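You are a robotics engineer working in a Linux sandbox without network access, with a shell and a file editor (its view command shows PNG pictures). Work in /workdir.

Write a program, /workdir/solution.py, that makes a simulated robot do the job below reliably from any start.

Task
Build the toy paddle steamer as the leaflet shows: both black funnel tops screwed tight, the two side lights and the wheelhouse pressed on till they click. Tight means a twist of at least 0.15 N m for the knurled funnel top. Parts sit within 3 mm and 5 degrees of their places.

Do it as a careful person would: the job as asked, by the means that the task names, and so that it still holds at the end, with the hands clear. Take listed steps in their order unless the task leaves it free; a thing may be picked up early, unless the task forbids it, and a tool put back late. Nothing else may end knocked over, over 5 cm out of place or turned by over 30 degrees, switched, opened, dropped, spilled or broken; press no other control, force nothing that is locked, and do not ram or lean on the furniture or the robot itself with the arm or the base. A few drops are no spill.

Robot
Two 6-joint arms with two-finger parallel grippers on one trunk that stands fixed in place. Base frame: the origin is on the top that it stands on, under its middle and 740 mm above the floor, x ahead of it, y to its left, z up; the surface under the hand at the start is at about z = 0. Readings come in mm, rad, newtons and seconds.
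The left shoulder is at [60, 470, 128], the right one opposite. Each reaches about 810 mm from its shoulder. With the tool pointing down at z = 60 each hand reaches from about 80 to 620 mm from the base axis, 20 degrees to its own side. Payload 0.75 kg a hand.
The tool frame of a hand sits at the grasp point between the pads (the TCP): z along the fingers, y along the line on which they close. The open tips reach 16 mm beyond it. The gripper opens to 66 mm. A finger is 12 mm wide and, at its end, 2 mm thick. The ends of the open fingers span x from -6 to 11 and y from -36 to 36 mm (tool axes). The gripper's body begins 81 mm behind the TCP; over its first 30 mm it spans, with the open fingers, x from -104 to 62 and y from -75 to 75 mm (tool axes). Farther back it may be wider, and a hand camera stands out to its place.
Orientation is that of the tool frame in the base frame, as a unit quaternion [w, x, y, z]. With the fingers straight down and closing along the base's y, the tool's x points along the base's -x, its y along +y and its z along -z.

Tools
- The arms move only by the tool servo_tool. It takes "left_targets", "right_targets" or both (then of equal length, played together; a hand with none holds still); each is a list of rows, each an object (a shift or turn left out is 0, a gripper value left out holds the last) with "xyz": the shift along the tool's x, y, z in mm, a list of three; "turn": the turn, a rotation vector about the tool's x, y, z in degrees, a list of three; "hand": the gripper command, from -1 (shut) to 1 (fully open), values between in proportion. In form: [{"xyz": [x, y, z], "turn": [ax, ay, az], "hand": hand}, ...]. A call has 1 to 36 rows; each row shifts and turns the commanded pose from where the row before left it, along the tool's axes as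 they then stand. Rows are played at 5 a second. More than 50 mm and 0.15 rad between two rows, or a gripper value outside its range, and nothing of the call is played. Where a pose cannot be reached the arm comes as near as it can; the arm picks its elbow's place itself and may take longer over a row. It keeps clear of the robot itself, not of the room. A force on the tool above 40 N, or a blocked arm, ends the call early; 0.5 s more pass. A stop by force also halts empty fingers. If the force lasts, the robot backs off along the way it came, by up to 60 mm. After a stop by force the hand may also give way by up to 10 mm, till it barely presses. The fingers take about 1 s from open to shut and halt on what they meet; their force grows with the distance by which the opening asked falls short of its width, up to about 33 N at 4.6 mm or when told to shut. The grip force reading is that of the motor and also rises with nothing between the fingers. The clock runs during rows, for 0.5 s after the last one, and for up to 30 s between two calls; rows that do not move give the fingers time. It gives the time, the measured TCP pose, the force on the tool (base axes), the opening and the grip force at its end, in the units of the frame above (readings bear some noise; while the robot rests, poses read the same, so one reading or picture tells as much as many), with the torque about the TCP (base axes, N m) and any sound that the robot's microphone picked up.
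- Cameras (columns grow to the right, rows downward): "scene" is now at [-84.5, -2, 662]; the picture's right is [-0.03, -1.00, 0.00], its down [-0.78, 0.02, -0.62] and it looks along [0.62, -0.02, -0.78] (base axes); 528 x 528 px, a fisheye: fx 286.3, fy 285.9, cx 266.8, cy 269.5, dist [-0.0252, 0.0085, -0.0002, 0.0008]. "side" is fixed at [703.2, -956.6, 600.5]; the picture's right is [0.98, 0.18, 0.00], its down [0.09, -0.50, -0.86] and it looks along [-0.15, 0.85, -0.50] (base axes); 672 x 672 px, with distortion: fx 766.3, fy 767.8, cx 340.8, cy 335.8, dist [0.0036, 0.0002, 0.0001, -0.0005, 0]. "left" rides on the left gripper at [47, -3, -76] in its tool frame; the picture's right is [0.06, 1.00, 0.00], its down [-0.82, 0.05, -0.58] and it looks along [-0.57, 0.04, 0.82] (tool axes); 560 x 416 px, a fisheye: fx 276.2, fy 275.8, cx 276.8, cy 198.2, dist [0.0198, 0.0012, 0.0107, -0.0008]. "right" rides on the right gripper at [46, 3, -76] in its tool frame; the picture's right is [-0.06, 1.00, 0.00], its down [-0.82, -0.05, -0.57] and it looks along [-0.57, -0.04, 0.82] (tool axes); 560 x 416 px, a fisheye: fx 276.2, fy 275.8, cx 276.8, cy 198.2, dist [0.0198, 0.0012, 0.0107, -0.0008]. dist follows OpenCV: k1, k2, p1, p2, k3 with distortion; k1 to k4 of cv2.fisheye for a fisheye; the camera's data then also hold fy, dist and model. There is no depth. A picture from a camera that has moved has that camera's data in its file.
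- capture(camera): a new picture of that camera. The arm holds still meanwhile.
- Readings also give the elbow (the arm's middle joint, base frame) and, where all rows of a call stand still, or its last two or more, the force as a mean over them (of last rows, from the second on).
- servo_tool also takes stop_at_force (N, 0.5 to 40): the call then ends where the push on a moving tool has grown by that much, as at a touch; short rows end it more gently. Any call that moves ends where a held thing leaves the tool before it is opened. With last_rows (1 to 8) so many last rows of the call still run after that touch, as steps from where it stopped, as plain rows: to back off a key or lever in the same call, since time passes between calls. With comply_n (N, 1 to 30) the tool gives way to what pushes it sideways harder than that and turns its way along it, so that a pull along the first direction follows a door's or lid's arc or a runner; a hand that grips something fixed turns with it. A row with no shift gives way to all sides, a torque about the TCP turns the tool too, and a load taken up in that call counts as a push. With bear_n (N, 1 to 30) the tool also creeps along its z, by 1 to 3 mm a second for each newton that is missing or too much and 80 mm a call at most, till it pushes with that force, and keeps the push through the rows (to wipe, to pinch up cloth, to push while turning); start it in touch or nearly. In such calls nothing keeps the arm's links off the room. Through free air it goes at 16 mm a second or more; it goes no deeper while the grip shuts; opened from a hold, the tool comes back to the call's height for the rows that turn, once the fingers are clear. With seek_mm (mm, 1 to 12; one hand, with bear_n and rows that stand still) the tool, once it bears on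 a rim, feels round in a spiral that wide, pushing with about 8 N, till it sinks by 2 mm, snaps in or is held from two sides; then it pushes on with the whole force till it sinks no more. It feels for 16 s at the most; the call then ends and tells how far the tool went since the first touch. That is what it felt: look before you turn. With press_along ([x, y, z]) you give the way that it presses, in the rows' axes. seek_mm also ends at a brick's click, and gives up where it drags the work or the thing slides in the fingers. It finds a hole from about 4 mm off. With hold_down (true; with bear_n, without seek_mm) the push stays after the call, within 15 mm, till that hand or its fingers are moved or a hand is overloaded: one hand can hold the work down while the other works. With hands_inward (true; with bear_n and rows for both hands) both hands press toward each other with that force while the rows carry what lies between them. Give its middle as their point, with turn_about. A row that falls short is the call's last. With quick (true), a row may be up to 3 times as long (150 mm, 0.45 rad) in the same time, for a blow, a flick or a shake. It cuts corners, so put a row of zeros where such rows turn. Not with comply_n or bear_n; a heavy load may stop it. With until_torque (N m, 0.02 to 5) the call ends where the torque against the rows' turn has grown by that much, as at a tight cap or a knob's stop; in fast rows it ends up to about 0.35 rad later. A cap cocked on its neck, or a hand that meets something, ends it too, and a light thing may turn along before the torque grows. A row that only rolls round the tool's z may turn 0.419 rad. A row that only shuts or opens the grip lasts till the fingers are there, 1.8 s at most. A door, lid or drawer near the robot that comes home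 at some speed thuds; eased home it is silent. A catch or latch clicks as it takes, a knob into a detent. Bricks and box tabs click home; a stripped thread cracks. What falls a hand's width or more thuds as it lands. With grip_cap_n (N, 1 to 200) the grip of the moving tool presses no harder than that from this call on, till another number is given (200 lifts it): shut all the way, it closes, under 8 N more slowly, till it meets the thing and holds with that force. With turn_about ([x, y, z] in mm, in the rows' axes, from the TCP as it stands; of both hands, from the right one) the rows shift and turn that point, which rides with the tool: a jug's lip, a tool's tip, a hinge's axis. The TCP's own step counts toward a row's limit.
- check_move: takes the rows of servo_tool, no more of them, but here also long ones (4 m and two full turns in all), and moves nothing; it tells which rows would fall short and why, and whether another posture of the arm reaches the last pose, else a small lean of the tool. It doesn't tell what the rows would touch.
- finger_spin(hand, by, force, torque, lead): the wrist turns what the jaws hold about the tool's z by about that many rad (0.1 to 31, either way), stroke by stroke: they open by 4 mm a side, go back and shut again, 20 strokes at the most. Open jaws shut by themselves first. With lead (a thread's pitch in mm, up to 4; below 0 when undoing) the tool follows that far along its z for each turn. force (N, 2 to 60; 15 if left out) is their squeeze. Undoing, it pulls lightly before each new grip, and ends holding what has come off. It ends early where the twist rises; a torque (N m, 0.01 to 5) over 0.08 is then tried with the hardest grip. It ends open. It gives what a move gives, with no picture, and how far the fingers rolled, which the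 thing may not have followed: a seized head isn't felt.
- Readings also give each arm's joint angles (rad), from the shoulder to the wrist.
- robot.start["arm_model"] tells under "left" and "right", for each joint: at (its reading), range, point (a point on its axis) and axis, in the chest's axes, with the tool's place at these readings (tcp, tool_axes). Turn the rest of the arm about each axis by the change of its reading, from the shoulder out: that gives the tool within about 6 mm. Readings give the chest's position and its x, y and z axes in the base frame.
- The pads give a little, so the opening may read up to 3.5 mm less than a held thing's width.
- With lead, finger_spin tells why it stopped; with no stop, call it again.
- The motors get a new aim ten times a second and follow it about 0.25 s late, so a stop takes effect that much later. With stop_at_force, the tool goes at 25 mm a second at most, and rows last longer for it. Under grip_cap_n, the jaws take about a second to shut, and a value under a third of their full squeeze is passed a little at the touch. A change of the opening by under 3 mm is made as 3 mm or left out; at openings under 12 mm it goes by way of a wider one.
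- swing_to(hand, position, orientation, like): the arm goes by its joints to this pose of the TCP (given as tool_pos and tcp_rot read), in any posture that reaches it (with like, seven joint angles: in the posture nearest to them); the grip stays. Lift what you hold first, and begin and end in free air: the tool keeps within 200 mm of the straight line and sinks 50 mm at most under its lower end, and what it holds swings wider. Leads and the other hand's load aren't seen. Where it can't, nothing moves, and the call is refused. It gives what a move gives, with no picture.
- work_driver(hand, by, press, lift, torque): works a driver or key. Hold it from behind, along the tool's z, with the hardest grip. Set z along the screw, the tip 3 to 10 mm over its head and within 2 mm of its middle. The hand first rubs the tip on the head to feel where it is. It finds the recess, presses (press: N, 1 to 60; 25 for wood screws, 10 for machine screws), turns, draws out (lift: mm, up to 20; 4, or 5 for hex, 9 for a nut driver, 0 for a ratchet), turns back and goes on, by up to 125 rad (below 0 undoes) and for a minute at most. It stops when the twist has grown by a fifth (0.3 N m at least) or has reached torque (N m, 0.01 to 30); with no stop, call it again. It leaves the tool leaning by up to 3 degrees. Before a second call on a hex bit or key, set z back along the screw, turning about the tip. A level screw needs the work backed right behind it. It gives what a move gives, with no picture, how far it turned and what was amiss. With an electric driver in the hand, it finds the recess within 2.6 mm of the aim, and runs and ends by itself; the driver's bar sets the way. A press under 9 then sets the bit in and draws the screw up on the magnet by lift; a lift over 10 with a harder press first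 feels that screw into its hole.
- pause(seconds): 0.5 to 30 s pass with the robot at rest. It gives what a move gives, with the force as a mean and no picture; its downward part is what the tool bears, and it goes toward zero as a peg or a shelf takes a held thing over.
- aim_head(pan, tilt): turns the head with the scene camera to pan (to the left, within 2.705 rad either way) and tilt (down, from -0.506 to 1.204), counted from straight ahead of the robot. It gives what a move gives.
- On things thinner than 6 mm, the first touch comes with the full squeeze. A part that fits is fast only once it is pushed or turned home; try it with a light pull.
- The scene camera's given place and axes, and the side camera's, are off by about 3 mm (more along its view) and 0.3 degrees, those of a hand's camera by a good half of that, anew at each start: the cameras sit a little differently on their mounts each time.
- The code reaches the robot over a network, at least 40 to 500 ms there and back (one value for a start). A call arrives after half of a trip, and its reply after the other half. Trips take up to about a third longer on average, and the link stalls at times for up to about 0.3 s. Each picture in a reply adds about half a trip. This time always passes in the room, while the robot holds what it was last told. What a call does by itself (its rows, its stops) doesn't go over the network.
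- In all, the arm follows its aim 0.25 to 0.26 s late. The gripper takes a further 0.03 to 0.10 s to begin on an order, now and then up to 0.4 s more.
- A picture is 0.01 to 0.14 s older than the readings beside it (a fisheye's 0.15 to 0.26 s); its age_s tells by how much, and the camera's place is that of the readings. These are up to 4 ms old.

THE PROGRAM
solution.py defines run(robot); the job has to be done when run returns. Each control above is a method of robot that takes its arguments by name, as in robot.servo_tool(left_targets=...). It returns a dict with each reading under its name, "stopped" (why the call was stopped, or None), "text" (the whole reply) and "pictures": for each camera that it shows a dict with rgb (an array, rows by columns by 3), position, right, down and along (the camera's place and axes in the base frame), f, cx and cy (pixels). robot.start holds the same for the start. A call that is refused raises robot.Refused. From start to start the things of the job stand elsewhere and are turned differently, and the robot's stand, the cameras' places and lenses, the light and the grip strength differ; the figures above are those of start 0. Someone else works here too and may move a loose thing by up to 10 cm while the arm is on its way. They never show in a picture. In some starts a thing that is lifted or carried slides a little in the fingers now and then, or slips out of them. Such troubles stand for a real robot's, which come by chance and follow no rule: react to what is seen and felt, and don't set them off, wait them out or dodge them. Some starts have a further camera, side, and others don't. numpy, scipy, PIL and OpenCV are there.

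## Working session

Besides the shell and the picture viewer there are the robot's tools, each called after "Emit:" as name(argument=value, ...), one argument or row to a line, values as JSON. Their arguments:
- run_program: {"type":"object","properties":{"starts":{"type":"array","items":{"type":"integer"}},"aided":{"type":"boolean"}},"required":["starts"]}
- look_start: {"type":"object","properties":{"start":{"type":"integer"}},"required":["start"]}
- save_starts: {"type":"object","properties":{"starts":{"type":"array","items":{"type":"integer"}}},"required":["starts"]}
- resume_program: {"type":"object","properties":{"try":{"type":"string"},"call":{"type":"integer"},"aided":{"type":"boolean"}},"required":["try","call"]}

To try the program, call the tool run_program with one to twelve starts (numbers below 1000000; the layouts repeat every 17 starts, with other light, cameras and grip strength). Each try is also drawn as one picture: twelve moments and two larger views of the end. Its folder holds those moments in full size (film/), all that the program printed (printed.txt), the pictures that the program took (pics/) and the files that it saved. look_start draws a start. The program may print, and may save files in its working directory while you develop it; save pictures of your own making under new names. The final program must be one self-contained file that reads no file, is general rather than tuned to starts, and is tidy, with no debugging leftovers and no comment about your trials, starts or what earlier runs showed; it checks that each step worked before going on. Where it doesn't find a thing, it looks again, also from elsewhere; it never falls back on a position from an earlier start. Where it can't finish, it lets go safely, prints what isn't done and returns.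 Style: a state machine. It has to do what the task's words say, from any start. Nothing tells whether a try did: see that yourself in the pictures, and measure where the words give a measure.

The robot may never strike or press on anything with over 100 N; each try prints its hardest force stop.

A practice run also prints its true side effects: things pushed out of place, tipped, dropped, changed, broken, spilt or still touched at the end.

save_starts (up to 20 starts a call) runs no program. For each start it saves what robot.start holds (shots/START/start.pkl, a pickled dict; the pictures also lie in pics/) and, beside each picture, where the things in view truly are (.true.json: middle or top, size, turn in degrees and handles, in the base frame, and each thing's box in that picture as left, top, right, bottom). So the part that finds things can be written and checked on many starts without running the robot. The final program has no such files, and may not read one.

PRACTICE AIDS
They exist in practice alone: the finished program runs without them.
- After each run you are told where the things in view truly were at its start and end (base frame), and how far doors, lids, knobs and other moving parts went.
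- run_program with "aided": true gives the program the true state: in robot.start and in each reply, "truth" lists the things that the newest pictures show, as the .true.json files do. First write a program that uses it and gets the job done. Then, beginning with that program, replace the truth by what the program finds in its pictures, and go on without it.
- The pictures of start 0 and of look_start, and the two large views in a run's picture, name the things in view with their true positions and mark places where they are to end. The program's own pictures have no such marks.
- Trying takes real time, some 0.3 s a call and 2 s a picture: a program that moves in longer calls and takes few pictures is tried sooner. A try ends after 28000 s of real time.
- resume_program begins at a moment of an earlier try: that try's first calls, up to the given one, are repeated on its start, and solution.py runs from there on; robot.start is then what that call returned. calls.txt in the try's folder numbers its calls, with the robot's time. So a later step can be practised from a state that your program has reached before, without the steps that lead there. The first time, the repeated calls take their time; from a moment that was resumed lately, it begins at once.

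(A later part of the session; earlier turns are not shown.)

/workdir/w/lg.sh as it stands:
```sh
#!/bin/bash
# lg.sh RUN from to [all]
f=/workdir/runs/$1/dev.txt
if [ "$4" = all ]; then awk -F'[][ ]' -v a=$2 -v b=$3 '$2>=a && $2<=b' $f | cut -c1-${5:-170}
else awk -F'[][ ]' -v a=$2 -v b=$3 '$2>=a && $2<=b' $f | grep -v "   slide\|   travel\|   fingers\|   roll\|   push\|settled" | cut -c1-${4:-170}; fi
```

View /workdir/w/t.png

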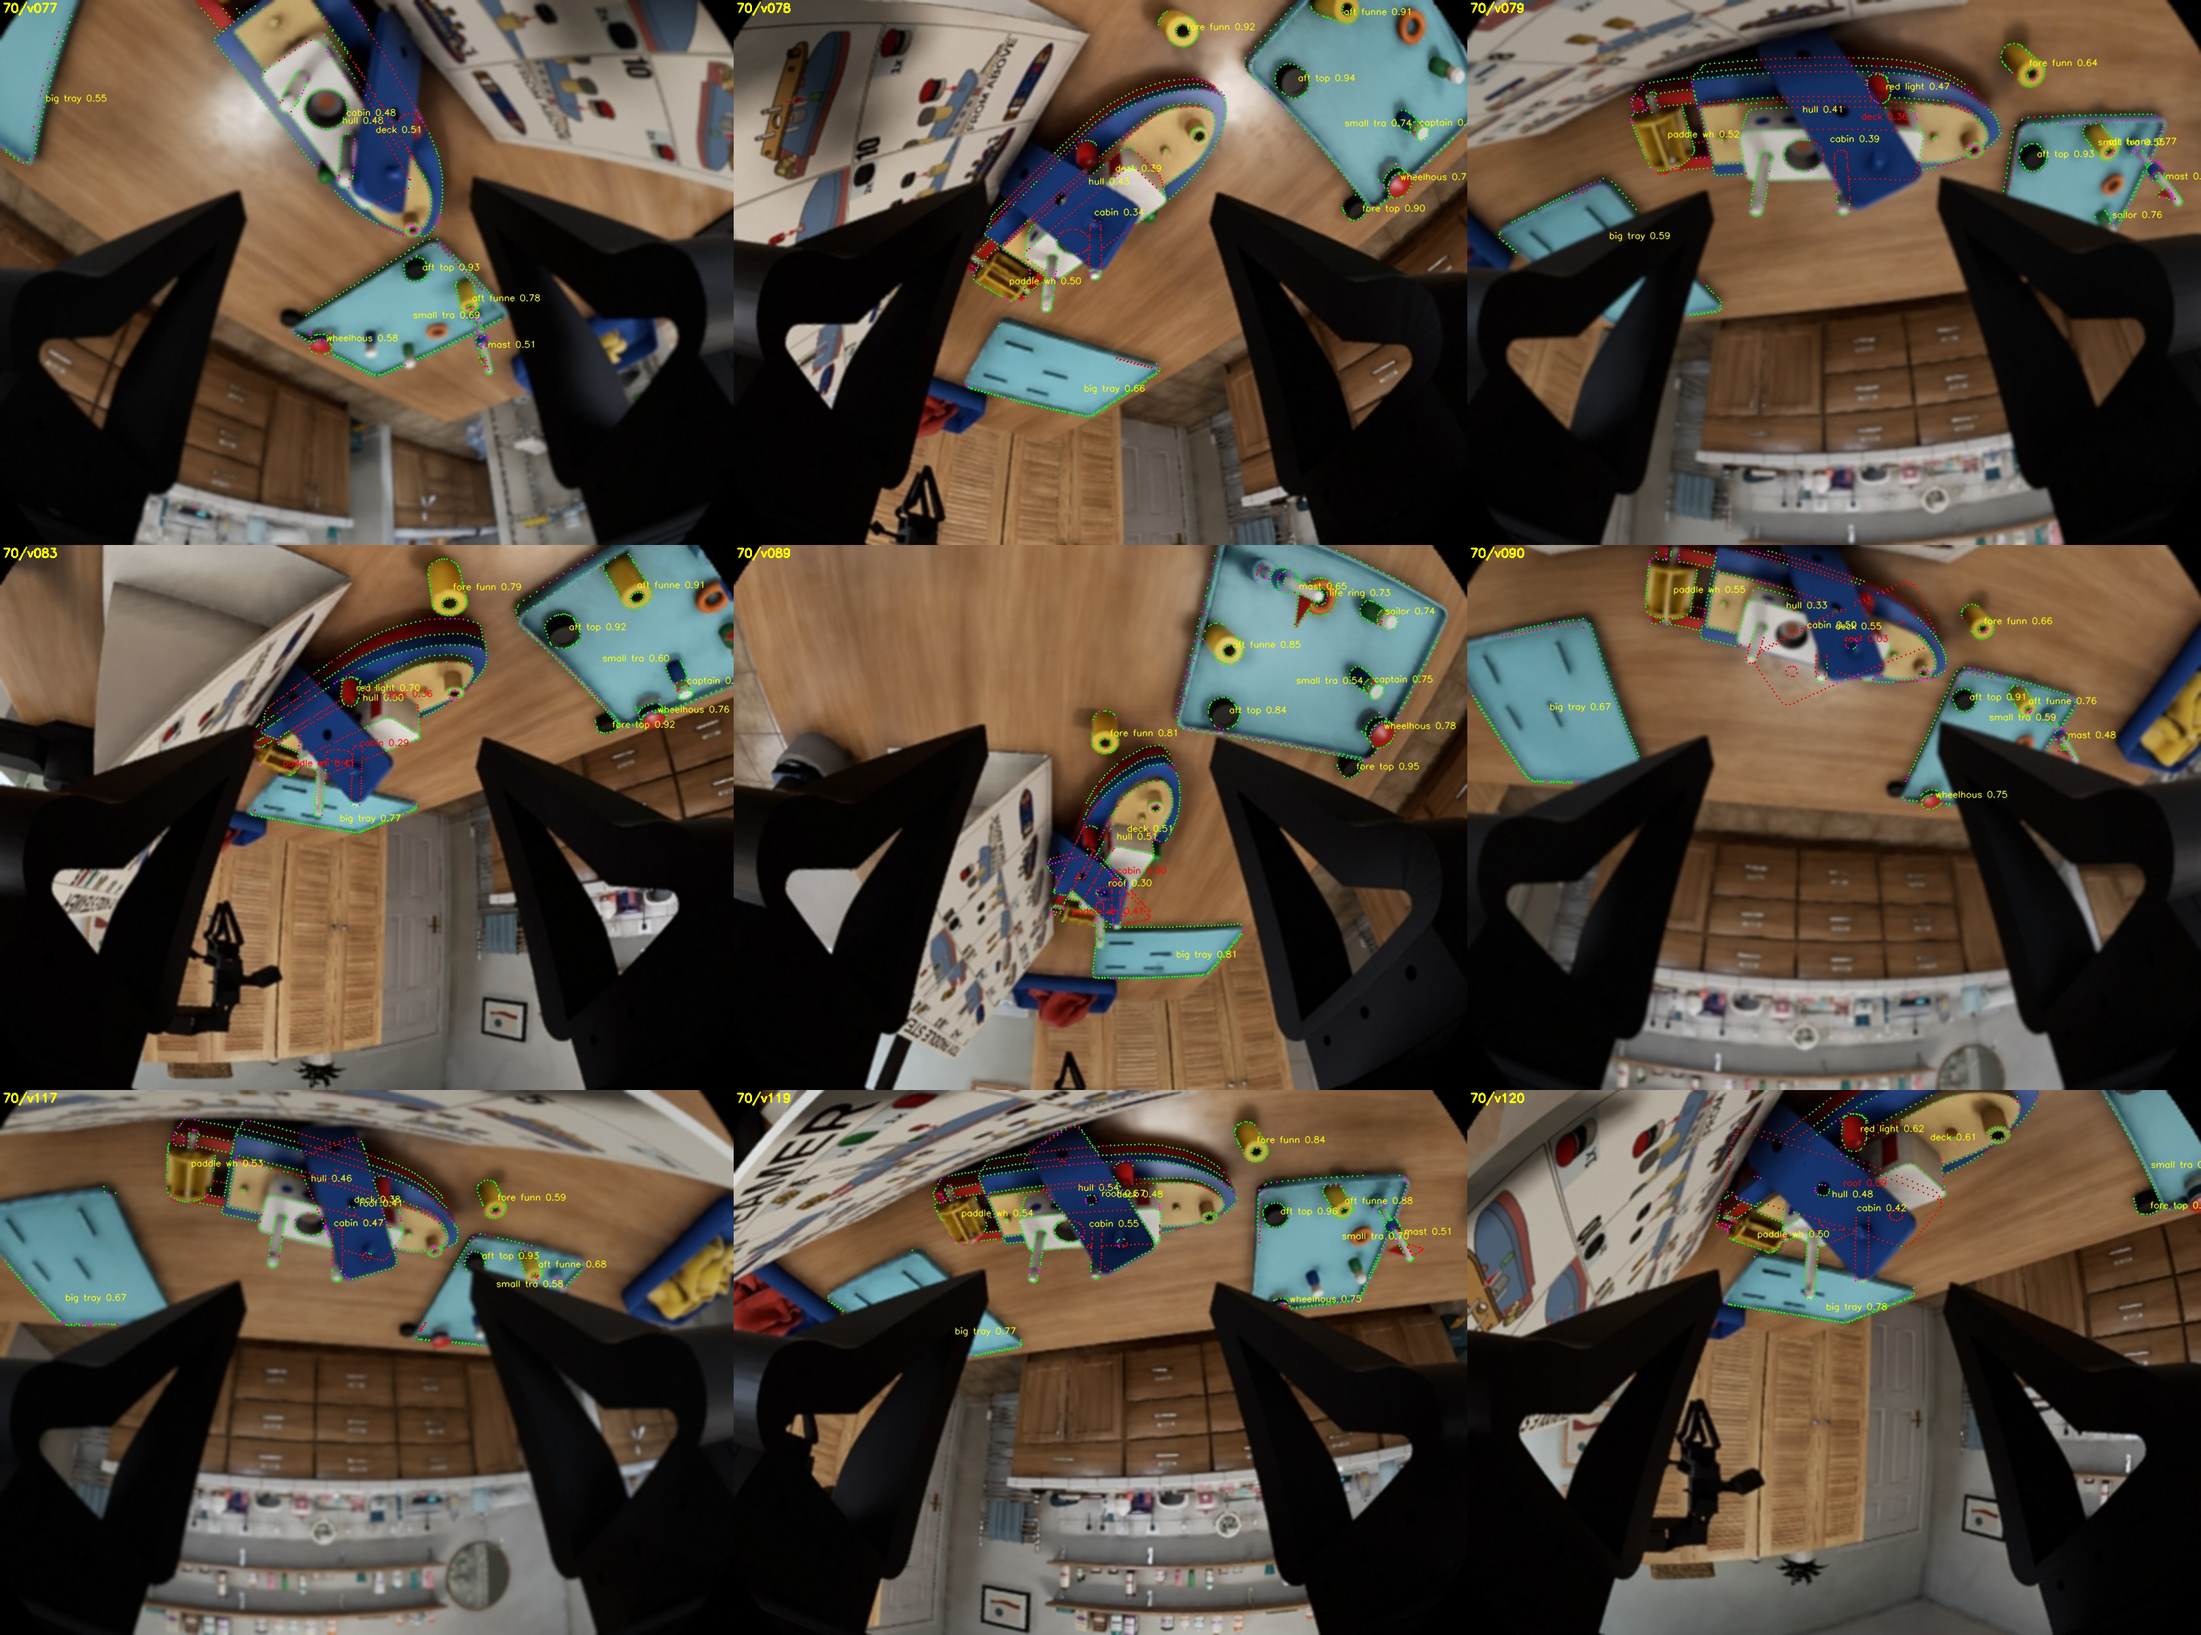

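```bash
cd /workdir/runs; grep -H "left the tool\|has left the fingers" */printed.txt | cut -c1-130; cd ../w; bash lg.sh 032_start48 325 400 all 200 | head -70
```

```text
017_start10/printed.txt:    raise Setback("the part has left the fingers")
017_start10/printed.txt:<run_path>.Setback: the part has left the fingers
021_start25/printed.txt:setback 286 take deck stopped in row 4 (right hand): the held thing left the tool; the comma
021_start28/printed.txt:setback 320 insert cabin stopped in row 1 (right hand): the held thing left the tool; the comma
024_start22/printed.txt:setback 215 recover green light stopped in row 9 (left hand): the held thing left the tool; the comman
024_start22/printed.txt:setback 254 take green light stopped in row 2 (left hand): the held thing left the tool; the comman
027_start40/printed.txt:setback 258 insert deck stopped in row 10 (right hand): the held thing left the tool; the comm
027_start55/printed.txt:setback 204 recover red light stopped in row 4 (left hand): the held thing left the tool; the comman
032_start48/printed.txt:setback 336 insert roof stopped in row 6 (right hand): the held thing left the tool; the comma
032_start70/printed.txt:setback 397 insert roof stopped in row 8 (right hand): the held thing left the tool; the comma
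[325 571]     travel r 12 at [ 539. -399.   83.] q [   9   46  141   12  123 -148] off [1.1 1.5 8.2] bias [-2 -4  8  2 -3 -4]
[327 573]   look v063 right roof:0.73 hull:0.44 paddlew:0.62 deck:0.21! cabin:0.48 mast:0.47 forefun:0.63 aftfunn:0.63 bigtray:0.71 smalltr:0.60
[328 575]     slide r by [ -0.5   3.2 -34.4] off [-1.   0.1  0.8] ang 2 F [ 2.6 -1.   3.2]
[328 575]     settled 1.5 in 0 off [-1.   0.1  0.8] ang 2
[329 577]     slide r by [  1.    3.  -18.6] off [-0.8 -0.6 -0.2] ang 5 F [ 2.2 -0.1  3.5]
[330 578]     settled 0.9 in 1 off [-0.9 -0.  -2.1] ang 1
[331 579]     fingers 0.0 -> 54.9
[332 581]     slide r by [-0. -0. 25.] off [-2.   0.9 -2.4] ang 14 F [-1.7 -0.6 -6.5]
[334 582]   look v064 right roof:0.79 hull:0.41 paddlew:0.62 deck:0.36! cabin:0.41! mast:0.52 forefun:0.47 aftfunn:0.64 bigtray:0.73 smalltr:0.60
[334 582] INSERT roof try 1.0 h -41.0 [393.8 -48.5 119.5]
[335 585]    !! servo_tool stopped in row 6 (right hand): the held thing left the tool; the commanded pose is now the measured one []
[336 586]     fix_aim
[336 586] SETBACK stopped in row 6 (right hand): the held thing left the tool; the commanded pose is now the measured one
[336 586] RECOVER roof try 1.0 h 42.4 [393.8 -48.5 119.5]
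[337 587]     fingers 9.5 -> 9.9
[338 589]     slide r by [ 1.2 -8.3 44.2] off [ 0.1 -1.2 -2.3] ang 1 F [-1.3  0.3 -5.3]
[338 589] CHOOSE roof try 1.0 h 42.4 [393.8 -48.5 119.5]
[339 593]     travel r 15 at [ 436. -334.  241.] q [ 43  -7 164 -20 128  57] off [ 0.4 -0.1  2.9] bias [ 0 -1 -1 -1  1  4]
[341 594]   look v065 right hull:0.63 paddlew:0.61 deck:0.61 bigtray:0.62 roof:0.80 +['roof']
[341 594] INSPECT roof try 2.0 h -66.0 [393.7 -48.5 119.5]
[342 598]     travel r 6 at [ 435. -428.  178.] q [  0 -19 202  24  91 -60] off [ 0.  -1.4  1.9] bias [ 0  1 -1  3  1  0]
[344 599]   look v066 right roof:0.74 hull:0.61 deck:0.52 paddlew:0.59 cabin:0.72 bigtray:0.74
[344 599]   plan roof right cost 1.9 lean 12 griptilt 0 w 56.0 at [ 502. -404.   27.] stop None 0.4s
[344 599] TAKE roof try 2.0 h -66.6 [393.7 -48.5 119.5]
[345 603]     travel r 9 at [ 492. -405.   71.] q [  18   24  181  -11   89 -126] off [-0.6 -1.1 -0.1] bias [ 1  1 -1  1  0 -1]
[347 604]   look v067 right roof:0.78 hull:0.55 paddlew:0.49 deck:0.41 bigtray:0.70 smalltr:0.66
[348 606]     slide r by [  5.7   0.8 -26.3] off [1.8 0.2 2. ] ang 3 F [1.9 1.9 3.2]
[349 607]     settled 1.5 in 1 off [ 0.4 -0.1  1. ] ang 5
[350 609]     slide r by [  3.2   0.  -18.6] off [ 0.5 -0.8 -0.4] ang 4 F [1.3 0.7 3. ]
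[351 610]     settled 0.9 in 1 off [ 0.4  0.  -0.8] ang 8
[352 611]     fingers 0.0 -> 55.0
[353 613]     slide r by [-0. -0. 25.] off [-2.2  0.1 -2.9] ang 6 F [-0.9 -0.1 -6.4]
[355 614]   look v068 right roof:0.73 hull:0.53 paddlew:0.57 deck:0.37! bigtray:0.71 smalltr:0.67
[355 614] INSERT roof try 2.0 h -43.6 [393.7 -48.5 119.5]
[356 619]     travel r 19 at [390. -47. 166.] q [  92   70   72   -5  172 -110] off [-2.2 -1.9  0.3] bias [ 1  2 -6  2  1 -1]
[357 620]     slide r by [ 2.   1.8 -0.1] off [-1.  -0.3 -1.5] ang 6 F [-12.  -15.7  -7.1]
[357 620]   peek [  0.    0.    0.    0.    0.  -51.3]
[358 623]     slide r by [-1.7  0.2  1.5] off [ 0.6  1.4 -1.3] ang 10 F [ -8.6 -11.3  -3.8]
[360 624]   look v069 right hull:0.70 roof:0.76 deck:0.85 paddlew:0.82 mast:0.59 aftfunn:0.72 redligh:0.56 sailor:0.47 wheelho:0.75 captain:0.81 foretop:0.97 smalltr:0.57
[361 627]     slide r by [ 2.3 -1.6  1. ] off [ 0.9  0.8 -1.2] ang 15 F [13.4 18.1  4.8]
[363 628]   look v070 right roof:0.74 aftfunn:0.70
[364 630]     slide r by [ -0.8  -0.4 -10.7] off [0.7 0.4 1.4] ang 8 F [11.6 16.3  3.8]
[365 631]     slide r by [-0.7 -0.4 -1.4] off [-0.7  1.2 -1.2] ang 2 F [13.5 18.   3.5]
[367 633]     settled 0.5 in 3 off [ 0.2  0.1 -1. ] ang 9
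[368 634]     slide r by [-0.  -0.  -6.5] off [-0.1  0.2  0.4] ang 2 F [12.6 16.7  3. ] touch
[369 636]     slide r by [ -0.1  -0.4 -14.8] off [-0.   0.7  8.8] ang 13 F [ 9.  14.6  7.6] touch
[370 637]     push 5 moved [-0.5 -0.4 -0.1] F [-4.5 -6.1  3.8]
[371 640]     rub 0 moved [ -1.4  -0.9 -10.2] F [-1.7 -3.3  0.1]
[371 640]   coax from 47.6 True h 37.4 xy [-1.9 -0.5]
[372 642]     slide r by [  1.9   0.5 -14.7] off [-0.4  0.  -0.3] ang 8 F [12.8 15.5  2.2] touch
[373 643]     slide r by [  0.4  -0.  -14.8] off [0.2 0.4 3.4] ang 8 F [ 9.  13.2  1.7] touch
[374 644]     push 5 moved [-1.  -1.5 -7. ] F [-2.1 -3.5  1.7]
[375 645]     slide r by [ 1.   1.2 -5.6] off [-0.3  0.6  1.4] ang 7 F [10.8 15.   1.4] touch
[375 645]   lower from 58.3 to 0.0 True h -0.1 xy [-0.3  0.6]
[375 645] RELEASE roof try 2.0 h -0.1 [393.6 -48.5 119.6]
[376 646]     fingers 64.5 -> 65.0
[377 649]     slide r by [-0.4  0.  45. ] off [ 0.5 -0.4  2.6] ang 6 F [-3.1 -3.1 -4.7]
[377 649] VERIFY roof try 2.0 h 0.0 [393.6 -48.5 119.6]
[379 650]   FLIPPED fore funnel
[379 650]   look v071 right roof:0.80 hull:0.75 deck:0.71 forefun:0.58 aftfunn:0.71 redligh:0.56 greenli:0.81 smalltr:0.83
[379 650]   seated True [ 0.6 -0.7  0.7] 0.6
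[379 650] CHOOSE aft funnel try 0.0 h -84.0 [392.9 -48.5 119.8]
[379 650]   course 16.0 (13, [array([393., -48., 120.]), array([357.,  96., 120.])]) cost 7.2 now 32.0 1.8s
[379 650]   course 60.0 (35, [array([393., -48., 120.]), array([285., 312.,  48.])]) cost 11.1 now 32.0 1.9s
[379 650]   towing hull left cost 1.6 lean 20 griptilt 20 w 9.1 at [379. -24. 106.] stop None (13, [array([393., -48., 120.]), array([357.,  96., 120.])])
[379 650] TOW aft funnel try 1.0 h -84.0 [392.9 -48.5 119.8]
[380 662]     travel r 18 at [ 362. -463.  240.] q [  0 -20 175   0 159  -1] off [-0.9 -0.5  2.1] bias [ 0 -1  1  1  1 -2]
[381 666]     travel l 15 at [368. -10. 149.] q [-100   55  107   -1  116    6] off [-3.9  1.5  1.3] bias [ 0  2  0  1 -1  1]
[383 667]   look v072 left hull:0.74 roof:0.71 paddlew:0.59 greenli:0.84 redligh:0.82 bigtray:0.70
[384 669]     slide l by [  9.1  -8.9 -27. ] off [-0.1  0.1  1.3] ang 6 F [-5.1  6.1 -0.2]
```

```bash
cd /workdir/w; bash lg.sh 032_start67 0 560 210 | cut -c1-210 | head -150
```

```text
[0 0] SURVEY boiler try 0.0 h -20.4 [0. 0. 0.]
[2 5]     fix_aim
[4 11]     fix_aim
[10 17]   look v001 right hull:0.78 bigtray:0.60 roof:0.73 boiler:0.56 +['boiler', 'roof']
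[13 24]   look v002 right roof:0.71 hull:0.63 boiler:0.76 bigtray:0.50 paddlew:0.82 +['paddle wheel']
[16 30]   look v003 right hull:0.67 roof:0.74 paddlew:0.56 boiler:0.57 bigtray:0.39
[19 38]   look v004 right hull:0.69 roof:0.62 paddlew:0.74 boiler:0.48 bigtray:0.52 deck:0.86 +['deck']
[22 44]   look v005 right roof:0.75 hull:0.69 paddlew:0.71 boiler:0.53 bigtray:0.40
[25 54]   look v006 right hull:0.83 deck:0.75 roof:0.75 paddlew:0.53 boiler:0.53 bigtray:0.49 cabin:0.79 +['cabin']
[29 63]   look v007 left hull:0.74 smalltr:0.59 captain:0.84 wheelho:0.78 redligh:0.81 aftfunn:0.78 greenli:0.89 sailor:0.64 afttop:0.95 +['aft funnel', 'aft top', 'captain', 'green light', 'red light', 'sailor
[32 72]   look v008 left hull:0.68 wheelho:0.74 deck:0.62 aftfunn:0.82 afttop:0.95 paddlew:0.51 sailor:0.67 greenli:0.85 captain:0.73 cabin:0.53 roof:0.70 boiler:0.59 redligh:0.79 smalltr:0.44 bigtray:0.62 mast
[35 79]   look v009 left hull:0.73 mast:0.72 foretop:0.97 aftfunn:0.40! wheelho:0.76 afttop:0.95 captain:0.72 sailor:0.77 liferin:0.87 greenli:0.93 redligh:0.80 smalltr:0.61
[39 88]   look v010 right hull:0.76 mast:0.60 aftfunn:0.82 captain:0.72 foretop:0.95 afttop:0.96 sailor:0.93 wheelho:0.77 smalltr:0.59
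[43 96]   look v011 left hull:0.65 deck:0.72 mast:0.75 aftfunn:0.88 foretop:0.96 wheelho:0.59 afttop:0.96 captain:0.66 sailor:0.65 smalltr:0.66
[47 103]   look v012 right hull:0.63 mast:0.53 aftfunn:0.80 captain:0.59 afttop:0.96 sailor:0.74 foretop:0.93 wheelho:0.70 smalltr:0.68
[51 111]   look v013 left hull:0.67 mast:0.79 aftfunn:0.79 wheelho:0.76 foretop:0.96 afttop:0.96 paddlew:0.44 cabin:0.51 captain:0.73 sailor:0.74 roof:0.51 liferin:0.86 greenli:0.93 boiler:0.53 smalltr:0.62 big
[54 116]   look v014 left hull:0.72 deck:0.66 afttop:0.93 roof:0.75 sailor:0.77 wheelho:0.70 liferin:0.85 redligh:0.72 greenli:0.89 captain:0.05! smalltr:0.57
[57 121]   look v015 left hull:0.47 mast:0.78 aftfunn:0.82 wheelho:0.78 foretop:0.97 afttop:0.96 sailor:0.68 smalltr:0.63
[61 127]   look v016 right hull:0.65 aftfunn:0.69 captain:0.55 sailor:0.67 afttop:0.96 foretop:0.92 wheelho:0.68 smalltr:0.73
[65 134]   FLIPPED paddle wheel
[65 134]   look v017 left hull:0.68 mast:0.73 wheelho:0.78 aftfunn:0.82 deck:0.68 foretop:0.95 paddlew:0.58 afttop:0.95 cabin:0.57 sailor:0.67 captain:0.67 roof:0.68 greenli:0.79 smalltr:0.66 bigtray:0.70
[68 140]   look v018 left mast:0.72 wheelho:0.86 foretop:0.96 afttop:0.97 smalltr:0.81
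[71 144]   look v019 left hull:0.68 mast:0.80 deck:0.41 wheelho:0.73 liferin:0.88 paddlew:0.45 afttop:0.96 cabin:0.49 roof:0.67 sailor:0.57 captain:0.70 smalltr:0.61 bigtray:0.67
[74 150]   look v020 left wheelho:0.73 redligh:0.66 liferin:0.81 greenli:0.86 sailor:0.79 smalltr:0.50
[78 158]   look v021 right hull:0.67 mast:0.51 aftfunn:0.77 captain:0.56 sailor:0.68 afttop:0.96 wheelho:0.69 foretop:0.72 smalltr:0.76
[81 162]   look v022 right hull:0.67 mast:0.45 aftfunn:0.79 captain:0.66 sailor:0.72 wheelho:0.66 smalltr:0.61
[85 171]   look v023 left hull:0.75 deck:0.72 bigtray:0.70 smalltr:0.58
[88 176]   look v024 left hull:0.61 mast:0.56 aftfunn:0.75 wheelho:0.68 deck:0.62 foretop:0.94 captain:0.50 paddlew:0.56 roof:0.69 liferin:0.81 smalltr:0.58 bigtray:0.50
[91 181]   look v025 left hull:0.77 mast:0.73 aftfunn:0.79 wheelho:0.75 foretop:0.94 afttop:0.97 liferin:0.89 captain:0.76 smalltr:0.63
[95 188]   look v026 right hull:0.64 smalltr:0.60 bigtray:0.61
[99 194]   look v027 left hull:0.61 smalltr:0.75 forefun:0.71 +['fore funnel']
[99 194] CHOOSE boiler try 0.0 h -16.5 [549.6 -79.9 -31.1]
[99 194]   course 16.0 (11, [array([550., -80., -31.]), array([ 502., -200.,  -37.])]) cost 25.1 now 53.2 1.9s
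[99 194]   course 60.0 (11, [array([550., -80., -31.]), array([ 502., -200.,  -37.])]) cost 30.6 now 53.2 2.1s
[99 194]   towing hull right cost 1.7 lean 20 griptilt 20 w 9.1 at [573. -94.  61.] stop None (11, [array([550., -80., -31.]), array([ 502., -200.,  -37.])])
[99 194] TOW boiler try 1.0 h -16.5 [549.6 -79.9 -31.1]
[103 208]   look v028 right hull:0.64 forefun:0.69 sailor:0.71 smalltr:0.67
[115 228]   look v029 right hull:0.71 bigtray:0.39
[115 228] CHOOSE boiler try 0.0 h -16.5 [ 502.7 -201.1  -37.4]
[115 228] INSPECT boiler try 1.0 h -16.5 [ 502.7 -201.1  -37.4]
[118 237]   look v030 right hull:0.69 deck:0.79 cabin:0.79 paddlew:0.72 roof:0.67 boiler:0.62 mast:0.46! bigtray:0.66 smalltr:0.53
[118 237]   plan boiler right cost 1.7 lean 20 griptilt 20 w 28.0 at [ 558. -376.   46.] stop None 0.8s
[118 237] TAKE boiler try 1.0 h -16.7 [ 502.5 -201.3  -37.4]
[121 243]   look v031 right roof:0.65 hull:0.78 cabin:0.72 paddlew:0.74 deck:0.56 boiler:0.72 bigtray:0.60
[128 251]   look v032 right hull:0.79 cabin:0.72 deck:0.54 paddlew:0.82 boiler:0.64 bigtray:0.70
[128 251] INSERT boiler try 1.0 h 6.0 [ 502.3 -201.7  -37.4]
[131 258]   look v033 right hull:0.74 deck:0.62 boiler:0.68 paddlew:0.66 bigtray:0.46
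[134 260]   look v034 right hull:0.73 deck:0.63 boiler:0.61 paddlew:0.65 bigtray:0.54
[144 272]     rub 0 moved [-0.7 -0.5 -0.5] F [ 7.7  5.3 14.3]
[145 275]     rub 5 moved [-1.5  2.3 -1.5] F [ 3.1  2.9 10.1]
[145 275]   coax from 11.7 True h 9.7 xy [-2.2  2.6]
[148 280]     rub 0 moved [-0.8 -1.3 -0.2] F [ 1.7  2.3 10.8]
[149 284]     rub 5 moved [-0.1  0.4 -0.1] F [-1.1 -0.9 12.3]
[150 287]     rub -5 moved [ 0.3 -0.5 -0.2] F [-7.3 -3.4  9.5]
[151 290]     rub -5 moved [ 0.1  0.1 -0.1] F [-4.8 -1.1  9.6]
[152 293]     rub 5 moved [0.5 0.8 0. ] F [-2.5 -0.2 10. ]
[152 293]   coax from 4.9 False h 4.3 xy [-2.9  4. ]
[152 293]   lower from 12.6 to 0.0 False h 4.3 xy [-2.9  4. ]
[155 295]   look v035 right hull:0.73 deck:0.60 boiler:0.61 paddlew:0.52
[158 298]   look v036 right hull:0.74 deck:0.72 boiler:0.64
[167 306]   lower from 4.3 to 0.0 True h 2.1 xy [-2.1  1.1]
[167 306] RELEASE boiler try 1.0 h 2.1 [ 505.5 -202.9  -37.5]
[169 308] VERIFY boiler try 1.0 h 0.0 [ 505.5 -202.9  -37.5]
[171 310]   look v037 right hull:0.71 deck:0.73 bigtray:0.60!
[174 316]   look v038 right hull:0.68 cabin:0.71 boiler:0.27! roof:0.76 paddlew:0.77 captain:0.65 sailor:0.67 afttop:0.97 wheelho:0.75 bigtray:0.61 smalltr:0.69
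[178 324]   look v039 left hull:0.67 deck:0.74 boiler:0.20! paddlew:0.43 cabin:0.77 roof:0.67 bigtray:0.64
[182 332]   look v040 right hull:0.70 deck:0.77 cabin:0.86 paddlew:0.66 boiler:0.20! bigtray:0.57
[182 332] CHOOSE boiler try 1.0 h 0.0 [ 509.5 -207.3  -37.5]
[185 336]   look v041 right hull:0.66 cabin:0.78 roof:0.72 paddlew:0.75 mast:0.56 forefun:0.58 aftfunn:0.72 captain:0.57 bigtray:0.85 smalltr:0.79
[188 341]   look v042 right hull:0.62 deck:0.66 mast:0.46 forefun:0.66 aftfunn:0.58 captain:0.49 sailor:0.72 smalltr:0.64
[191 346]   look v043 right hull:0.61 deck:0.85 roof:0.69 cabin:0.80 paddlew:0.78 forefun:0.63 aftfunn:0.80 captain:0.89 foretop:0.92 bigtray:0.61 smalltr:0.75
[194 351]   look v044 right hull:0.62 paddlew:0.75 mast:0.54 aftfunn:0.77 deck:0.65 captain:0.60 smalltr:0.76 bigtray:0.70
[197 356]   look v045 right hull:0.66 cabin:0.76 roof:0.83 deck:0.75 paddlew:0.69 forefun:0.68 aftfunn:0.70 captain:0.54 bigtray:0.63 smalltr:0.69
[200 360]   look v046 right deck:0.85 hull:0.66 roof:0.76 cabin:0.75 paddlew:0.74 forefun:0.70 aftfunn:0.80 captain:0.70 bigtray:0.54 smalltr:0.64
[203 365]   look v047 right hull:0.66 deck:0.73 roof:0.70 cabin:0.78 paddlew:0.66 captain:0.59 bigtray:0.77 smalltr:0.66
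[206 370]   look v048 right hull:0.62 deck:0.76 roof:0.82 cabin:0.75 paddlew:0.62 mast:0.39! forefun:0.48 aftfunn:0.58 bigtray:0.59 smalltr:0.60
[209 375]   look v049 right hull:0.64 deck:0.68 roof:0.72 aftfunn:0.75 bigtray:0.71 smalltr:0.79
[212 379]   look v050 right hull:0.64 deck:0.83 roof:0.76 paddlew:0.62 aftfunn:0.65 bigtray:0.61 smalltr:0.70 boiler:0.36 +['boiler']
[212 379] INSPECT boiler try 2.0 h -2.9 [ 509.4 -207.4  -37.5]
[215 388]   look v051 right roof:0.72 deck:0.76 cabin:0.79 boiler:0.34 paddlew:0.57 bigtray:0.56
[215 388]   plan boiler right cost 10.6 lean 31 griptilt 80 w 28.0 at [ 546. -594.   28.] stop (array([ 330., -320.,    0.]), array([0., 0., 1.])) 8.3s
[215 388] TAKE boiler try 2.0 h -3.1 [ 509.4 -207.4  -37.5]
[218 401]   look v052 right roof:0.80 cabin:0.79 hull:0.62 boiler:0.19! paddlew:0.66 bigtray:0.58 smalltr:0.47 -['boiler']
[218 401] SETBACK the thing is not where it was
[218 401] RECOVER boiler try 2.0 h -3.1 [ 509.4 -207.4  -37.5]
[218 401] CHOOSE boiler try 2.0 h -3.1 [ 509.4 -207.4  -37.5]
[221 406]   look v053 right hull:0.77 roof:0.63 deck:0.77 cabin:0.61 paddlew:0.51 bigtray:0.58
[224 411]   look v054 right hull:0.67 deck:0.83 roof:0.73 cabin:0.80 paddlew:0.61 bigtray:0.51 smalltr:0.60
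[227 416]   look v055 right roof:0.57 hull:0.65 cabin:0.64 deck:0.84 paddlew:0.67 bigtray:0.60
[230 420]   look v056 right hull:0.80 roof:0.59 cabin:0.78 deck:0.74 paddlew:0.55 bigtray:0.67
[233 424]   look v057 right hull:0.70 deck:0.69 roof:0.69 cabin:0.75 paddlew:0.58 bigtray:0.66
[236 430]   look v058 right cabin:0.72 roof:0.70 paddlew:0.75 bigtray:0.49
[239 434]   look v059 right cabin:0.80 roof:0.75 paddlew:0.63 hull:0.81 bigtray:0.58
[242 439]   look v060 right hull:0.68 roof:0.71 cabin:0.77 deck:0.70 paddlew:0.50 bigtray:0.66
[245 444]   look v061 right roof:0.71 hull:0.72 cabin:0.79 deck:0.57 bigtray:0.54
[248 448]   look v062 right roof:0.56 cabin:0.76 hull:0.73 paddlew:0.75 deck:0.66 bigtray:0.56
[251 454]   look v063 right hull:0.54 deck:0.72 roof:0.73 paddlew:0.58 bigtray:0.55 smalltr:0.55
[254 460]   look v064 right hull:0.63 cabin:0.80 roof:0.74 paddlew:0.67 deck:0.83 forefun:0.60 bigtray:0.50
[257 466]   look v065 right deck:0.88 hull:0.64 roof:0.69 cabin:0.88 paddlew:0.79 sailor:0.67 bigtray:0.69 smalltr:0.67
[260 470]   look v066 right hull:0.67 deck:0.59 roof:0.74 cabin:0.82 paddlew:0.76 bigtray:0.51
[263 476]   look v067 right hull:0.55 deck:0.65 roof:0.68 cabin:0.86 paddlew:0.56 mast:0.34! forefun:0.49 aftfunn:0.56 bigtray:0.61 smalltr:0.34
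[266 479]   look v068 right hull:0.45 deck:0.65 roof:0.69 cabin:0.72 paddlew:0.43 bigtray:0.72 smalltr:0.38
[269 488]   look v069 right deck:0.77 roof:0.68 cabin:0.75 bigtray:0.58
[272 497]   look v070 right hull:0.62 deck:0.62 roof:0.78 paddlew:0.58 cabin:0.70 mast:0.24! forefun:0.30! aftfunn:0.55 bigtray:0.56 smalltr:0.35
[275 502]   look v071 right hull:0.64 deck:0.80 roof:0.74 cabin:0.78 paddlew:0.67 bigtray:0.79
[278 506]   look v072 right hull:0.64 deck:0.79 roof:0.71 cabin:0.81 paddlew:0.73 bigtray:0.62
[281 512]   look v073 right deck:0.70 hull:0.60 roof:0.72 mast:0.47 forefun:0.55 aftfunn:0.80 bigtray:0.79 smalltr:0.66
[284 518]   look v074 right hull:0.64 deck:0.76 cabin:0.81 paddlew:0.67 captain:0.73 sailor:0.75 bigtray:0.72 smalltr:0.62
[288 526]   look v075 left hull:0.62 mast:0.71 aftfunn:0.89 foretop:0.94 captain:0.73 afttop:0.95 wheelho:0.80 sailor:0.77 smalltr:0.67
[291 529]   look v076 left hull:0.70 mast:0.76 forefun:0.70 aftfunn:0.89 foretop:0.96 wheelho:0.71 deck:0.58 afttop:0.97 captain:0.76 sailor:0.69 smalltr:0.62
[294 534]   look v077 left mast:0.79 hull:0.64 wheelho:0.70 aftfunn:0.76 forefun:0.58 liferin:0.81 foretop:0.94 afttop:0.95 deck:0.47 sailor:0.63 captain:0.73 paddlew:0.52 greenli:0.82 smalltr:0.57 bigtray:0.62
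[297 538]   look v078 left hull:0.59 aftfunn:0.79 forefun:0.73 afttop:0.93 sailor:0.74 captain:0.80 deck:0.28! greenli:0.82 paddlew:0.36! mast:0.77 cabin:0.60 roof:0.29! redligh:0.78 smalltr:0.60 bigtray:0.65
[300 543]   look v079 left hull:0.63 deck:0.79 aftfunn:0.82 foretop:0.96 wheelho:0.81 afttop:0.95 captain:0.43 sailor:0.82 liferin:0.87 smalltr:0.65 bigtray:0.66
[304 551]   look v080 right hull:0.77 mast:0.55 aftfunn:0.75 captain:0.68 foretop:0.92 sailor:0.71 afttop:0.95 wheelho:0.78 smalltr:0.64
[308 559]   look v081 left hull:0.56 mast:0.72 wheelho:0.82 foretop:0.97 paddlew:0.31! aftfunn:0.80 forefun:0.87 afttop:0.95 liferin:0.94 captain:0.63 sailor:0.63 smalltr:0.57 bigtray:0.71 boiler:0.57 +['boiler
[308 559] INSPECT boiler try 3.0 h -16.7 [ 509.2 -207.3  -37.5]
[311 567]   look v082 left hull:0.65 mast:0.71 aftfunn:0.77 boiler:0.36 foretop:0.95 wheelho:0.78 captain:0.83 sailor:0.71 liferin:0.74 greenli:0.90 redligh:0.74 smalltr:0.60
[311 567]   plan boiler left cost 7.2 lean 10 griptilt 10 w 28.0 at [505. 153.  47.] stop (array([430.,   0.,   0.]), array([0., 0., 1.])) 8.2s
[311 567] TAKE boiler try 3.0 h -17.8 [ 509.2 -207.3  -37.5]
[314 578]   FLIPPED boiler
[314 578]   look v083 left boiler:0.30 aftfunn:0.65 wheelho:0.71 afttop:0.95 foretop:0.93 sailor:0.73 forefun:0.63 liferin:0.80 redligh:0.75 smalltr:0.67
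[314 578] SETBACK the thing is not where it was
[314 578] RECOVER boiler try 3.0 h -2.9 [ 509.2 -207.3  -37.5]
[314 578] CHOOSE boiler try 3.0 h -2.9 [ 509.2 -207.3  -37.5]
[314 578] INSPECT boiler try 4.0 h -2.9 [ 509.2 -207.3  -37.5]
[318 592]   look v084 right mast:0.47 aftfunn:0.74 forefun:0.64 boiler:0.03! captain:0.59 sailor:0.73 afttop:0.94 foretop:0.93 wheelho:0.69 redligh:0.66 liferin:0.84 smalltr:0.54 -['boiler']
[318 592] CHOOSE boiler try 4.0 h -3.0 [ 509.2 -207.3  -37.5]
[322 602]   look v085 left hull:0.71 wheelho:0.82 foretop:0.98 paddlew:0.68 afttop:0.96 forefun:0.83 cabin:0.59 aftfunn:0.76 liferin:0.88 captain:0.74 sailor:0.59 greenli:0.94 smalltr:0.50 bigtray:0.65
[325 607]   look v086 left mast:0.83 hull:0.58 forefun:0.65 aftfunn:0.81 wheelho:0.78 foretop:0.94 afttop:0.95 captain:0.69 sailor:0.76 paddlew:0.42! liferin:0.87 roof:0.34! greenli:0.93 smalltr:0.73
[328 611]   look v087 left hull:0.57 mast:0.76 wheelho:0.74 aftfunn:0.73 forefun:0.66 foretop:0.89 liferin:0.76 afttop:0.95 sailor:0.66 captain:0.77 paddlew:0.46! greenli:0.77 cabin:0.53 roof:0.20! smalltr:0.73
[331 615]   look v088 left hull:0.70 wheelho:0.70 mast:0.76 aftfunn:0.78 liferin:0.86 forefun:0.81 foretop:0.90 sailor:0.63 afttop:0.93 paddlew:0.58 captain:0.72 greenli:0.89 smalltr:0.77 bigtray:0.68
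[334 620]   look v089 left hull:0.53 mast:0.81 forefun:0.71 aftfunn:0.86 foretop:0.96 wheelho:0.83 afttop:0.97 captain:0.74 sailor:0.62 liferin:0.87 smalltr:0.57 bigtray:0.71
[338 627]   look v090 right hull:0.72 mast:0.63 aftfunn:0.76 foretop:0.92 afttop:0.96 captain:0.58 wheelho:0.69 sailor:0.75 smalltr:0.63 bigtray:0.66
[342 635]   look v091 left hull:0.69 deck:0.75 mast:0.75 roof:0.70 forefun:0.76 aftfunn:0.85 foretop:0.95 wheelho:0.82 afttop:0.96 captain:0.69 smalltr:0.64 bigtray:0.60
[345 640]   look v092 left hull:0.62 mast:0.77 wheelho:0.80 deck:0.23! paddlew:0.32! liferin:0.81 sailor:0.67 afttop:0.96 captain:0.68 smalltr:0.65 bigtray:0.58
[348 644]   look v093 left mast:0.75 forefun:0.72 wheelho:0.81 foretop:0.97 afttop:0.96 sailor:0.66 liferin:0.84 smalltr:0.63
[352 652]   look v094 right forefun:0.72 aftfunn:0.79 captain:0.59 sailor:0.68 afttop:0.97 foretop:0.78 smalltr:0.60
[356 660]   look v095 left hull:0.77 mast:0.76 wheelho:0.80 aftfunn:0.81 forefun:0.77 liferin:0.88 paddlew:0.37! foretop:0.87 smalltr:0.56 bigtray:0.79
[359 664]   look v096 left hull:0.72 captain:0.83 sailor:0.69 greenli:0.84 afttop:0.98 redligh:0.73 liferin:0.75 smalltr:0.47
[362 668]   look v097 left hull:0.61 deck:0.62 sailor:0.66 paddlew:0.53 redligh:0.73 cabin:0.60 captain:0.79 bigtray:0.65 smalltr:0.52
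[365 672]   look v098 left hull:0.52 mast:0.74 forefun:0.71 aftfunn:0.72 deck:0.69 wheelho:0.84 paddlew:0.46! foretop:0.98 roof:0.75 smalltr:0.74 bigtray:0.56
[368 676]   look v099 left hull:0.64 mast:0.77 wheelho:0.78 deck:0.40! paddlew:0.44! foretop:0.97 liferin:0.89 afttop:0.96 sailor:0.71 captain:0.66 smalltr:0.64 bigtray:0.68
[371 680]   look v100 left hull:0.65 deck:0.70 cabin:0.65 roof:0.71 paddlew:0.48 sailor:0.71 captain:0.60 redligh:0.73 bigtray:0.76 smalltr:0.51
[375 688]   look v101 right hull:0.71 deck:0.67 cabin:0.54 paddlew:0.68 bigtray:0.45 smalltr:0.47
[379 695]   look v102 left hull:0.70 deck:0.73 paddlew:0.50 cabin:0.66 roof:0.60 bigtray:0.73 boiler:0.68 +['boiler']
[379 695]   towing hull right cost 3.1 lean 0 griptilt 0 w 9.1 at [ 534. -224.   60.] stop None (3, [array([ 509., -207.,  -38.]), array([ 509., -183.,  -32.])])
[379 695] TOW boiler try 5.0 h -6.9 [ 509.2 -207.3  -37.5]
[383 709]   look v103 right hull:0.63 boiler:0.17! roof:0.76 bigtray:0.92 -['boiler']
[394 723]   look v104 right hull:0.66 paddlew:0.73 bigtray:0.86
[394 723] CHOOSE boiler try 4.0 h -6.7 [ 511.8 -182.4  -31.7]
```

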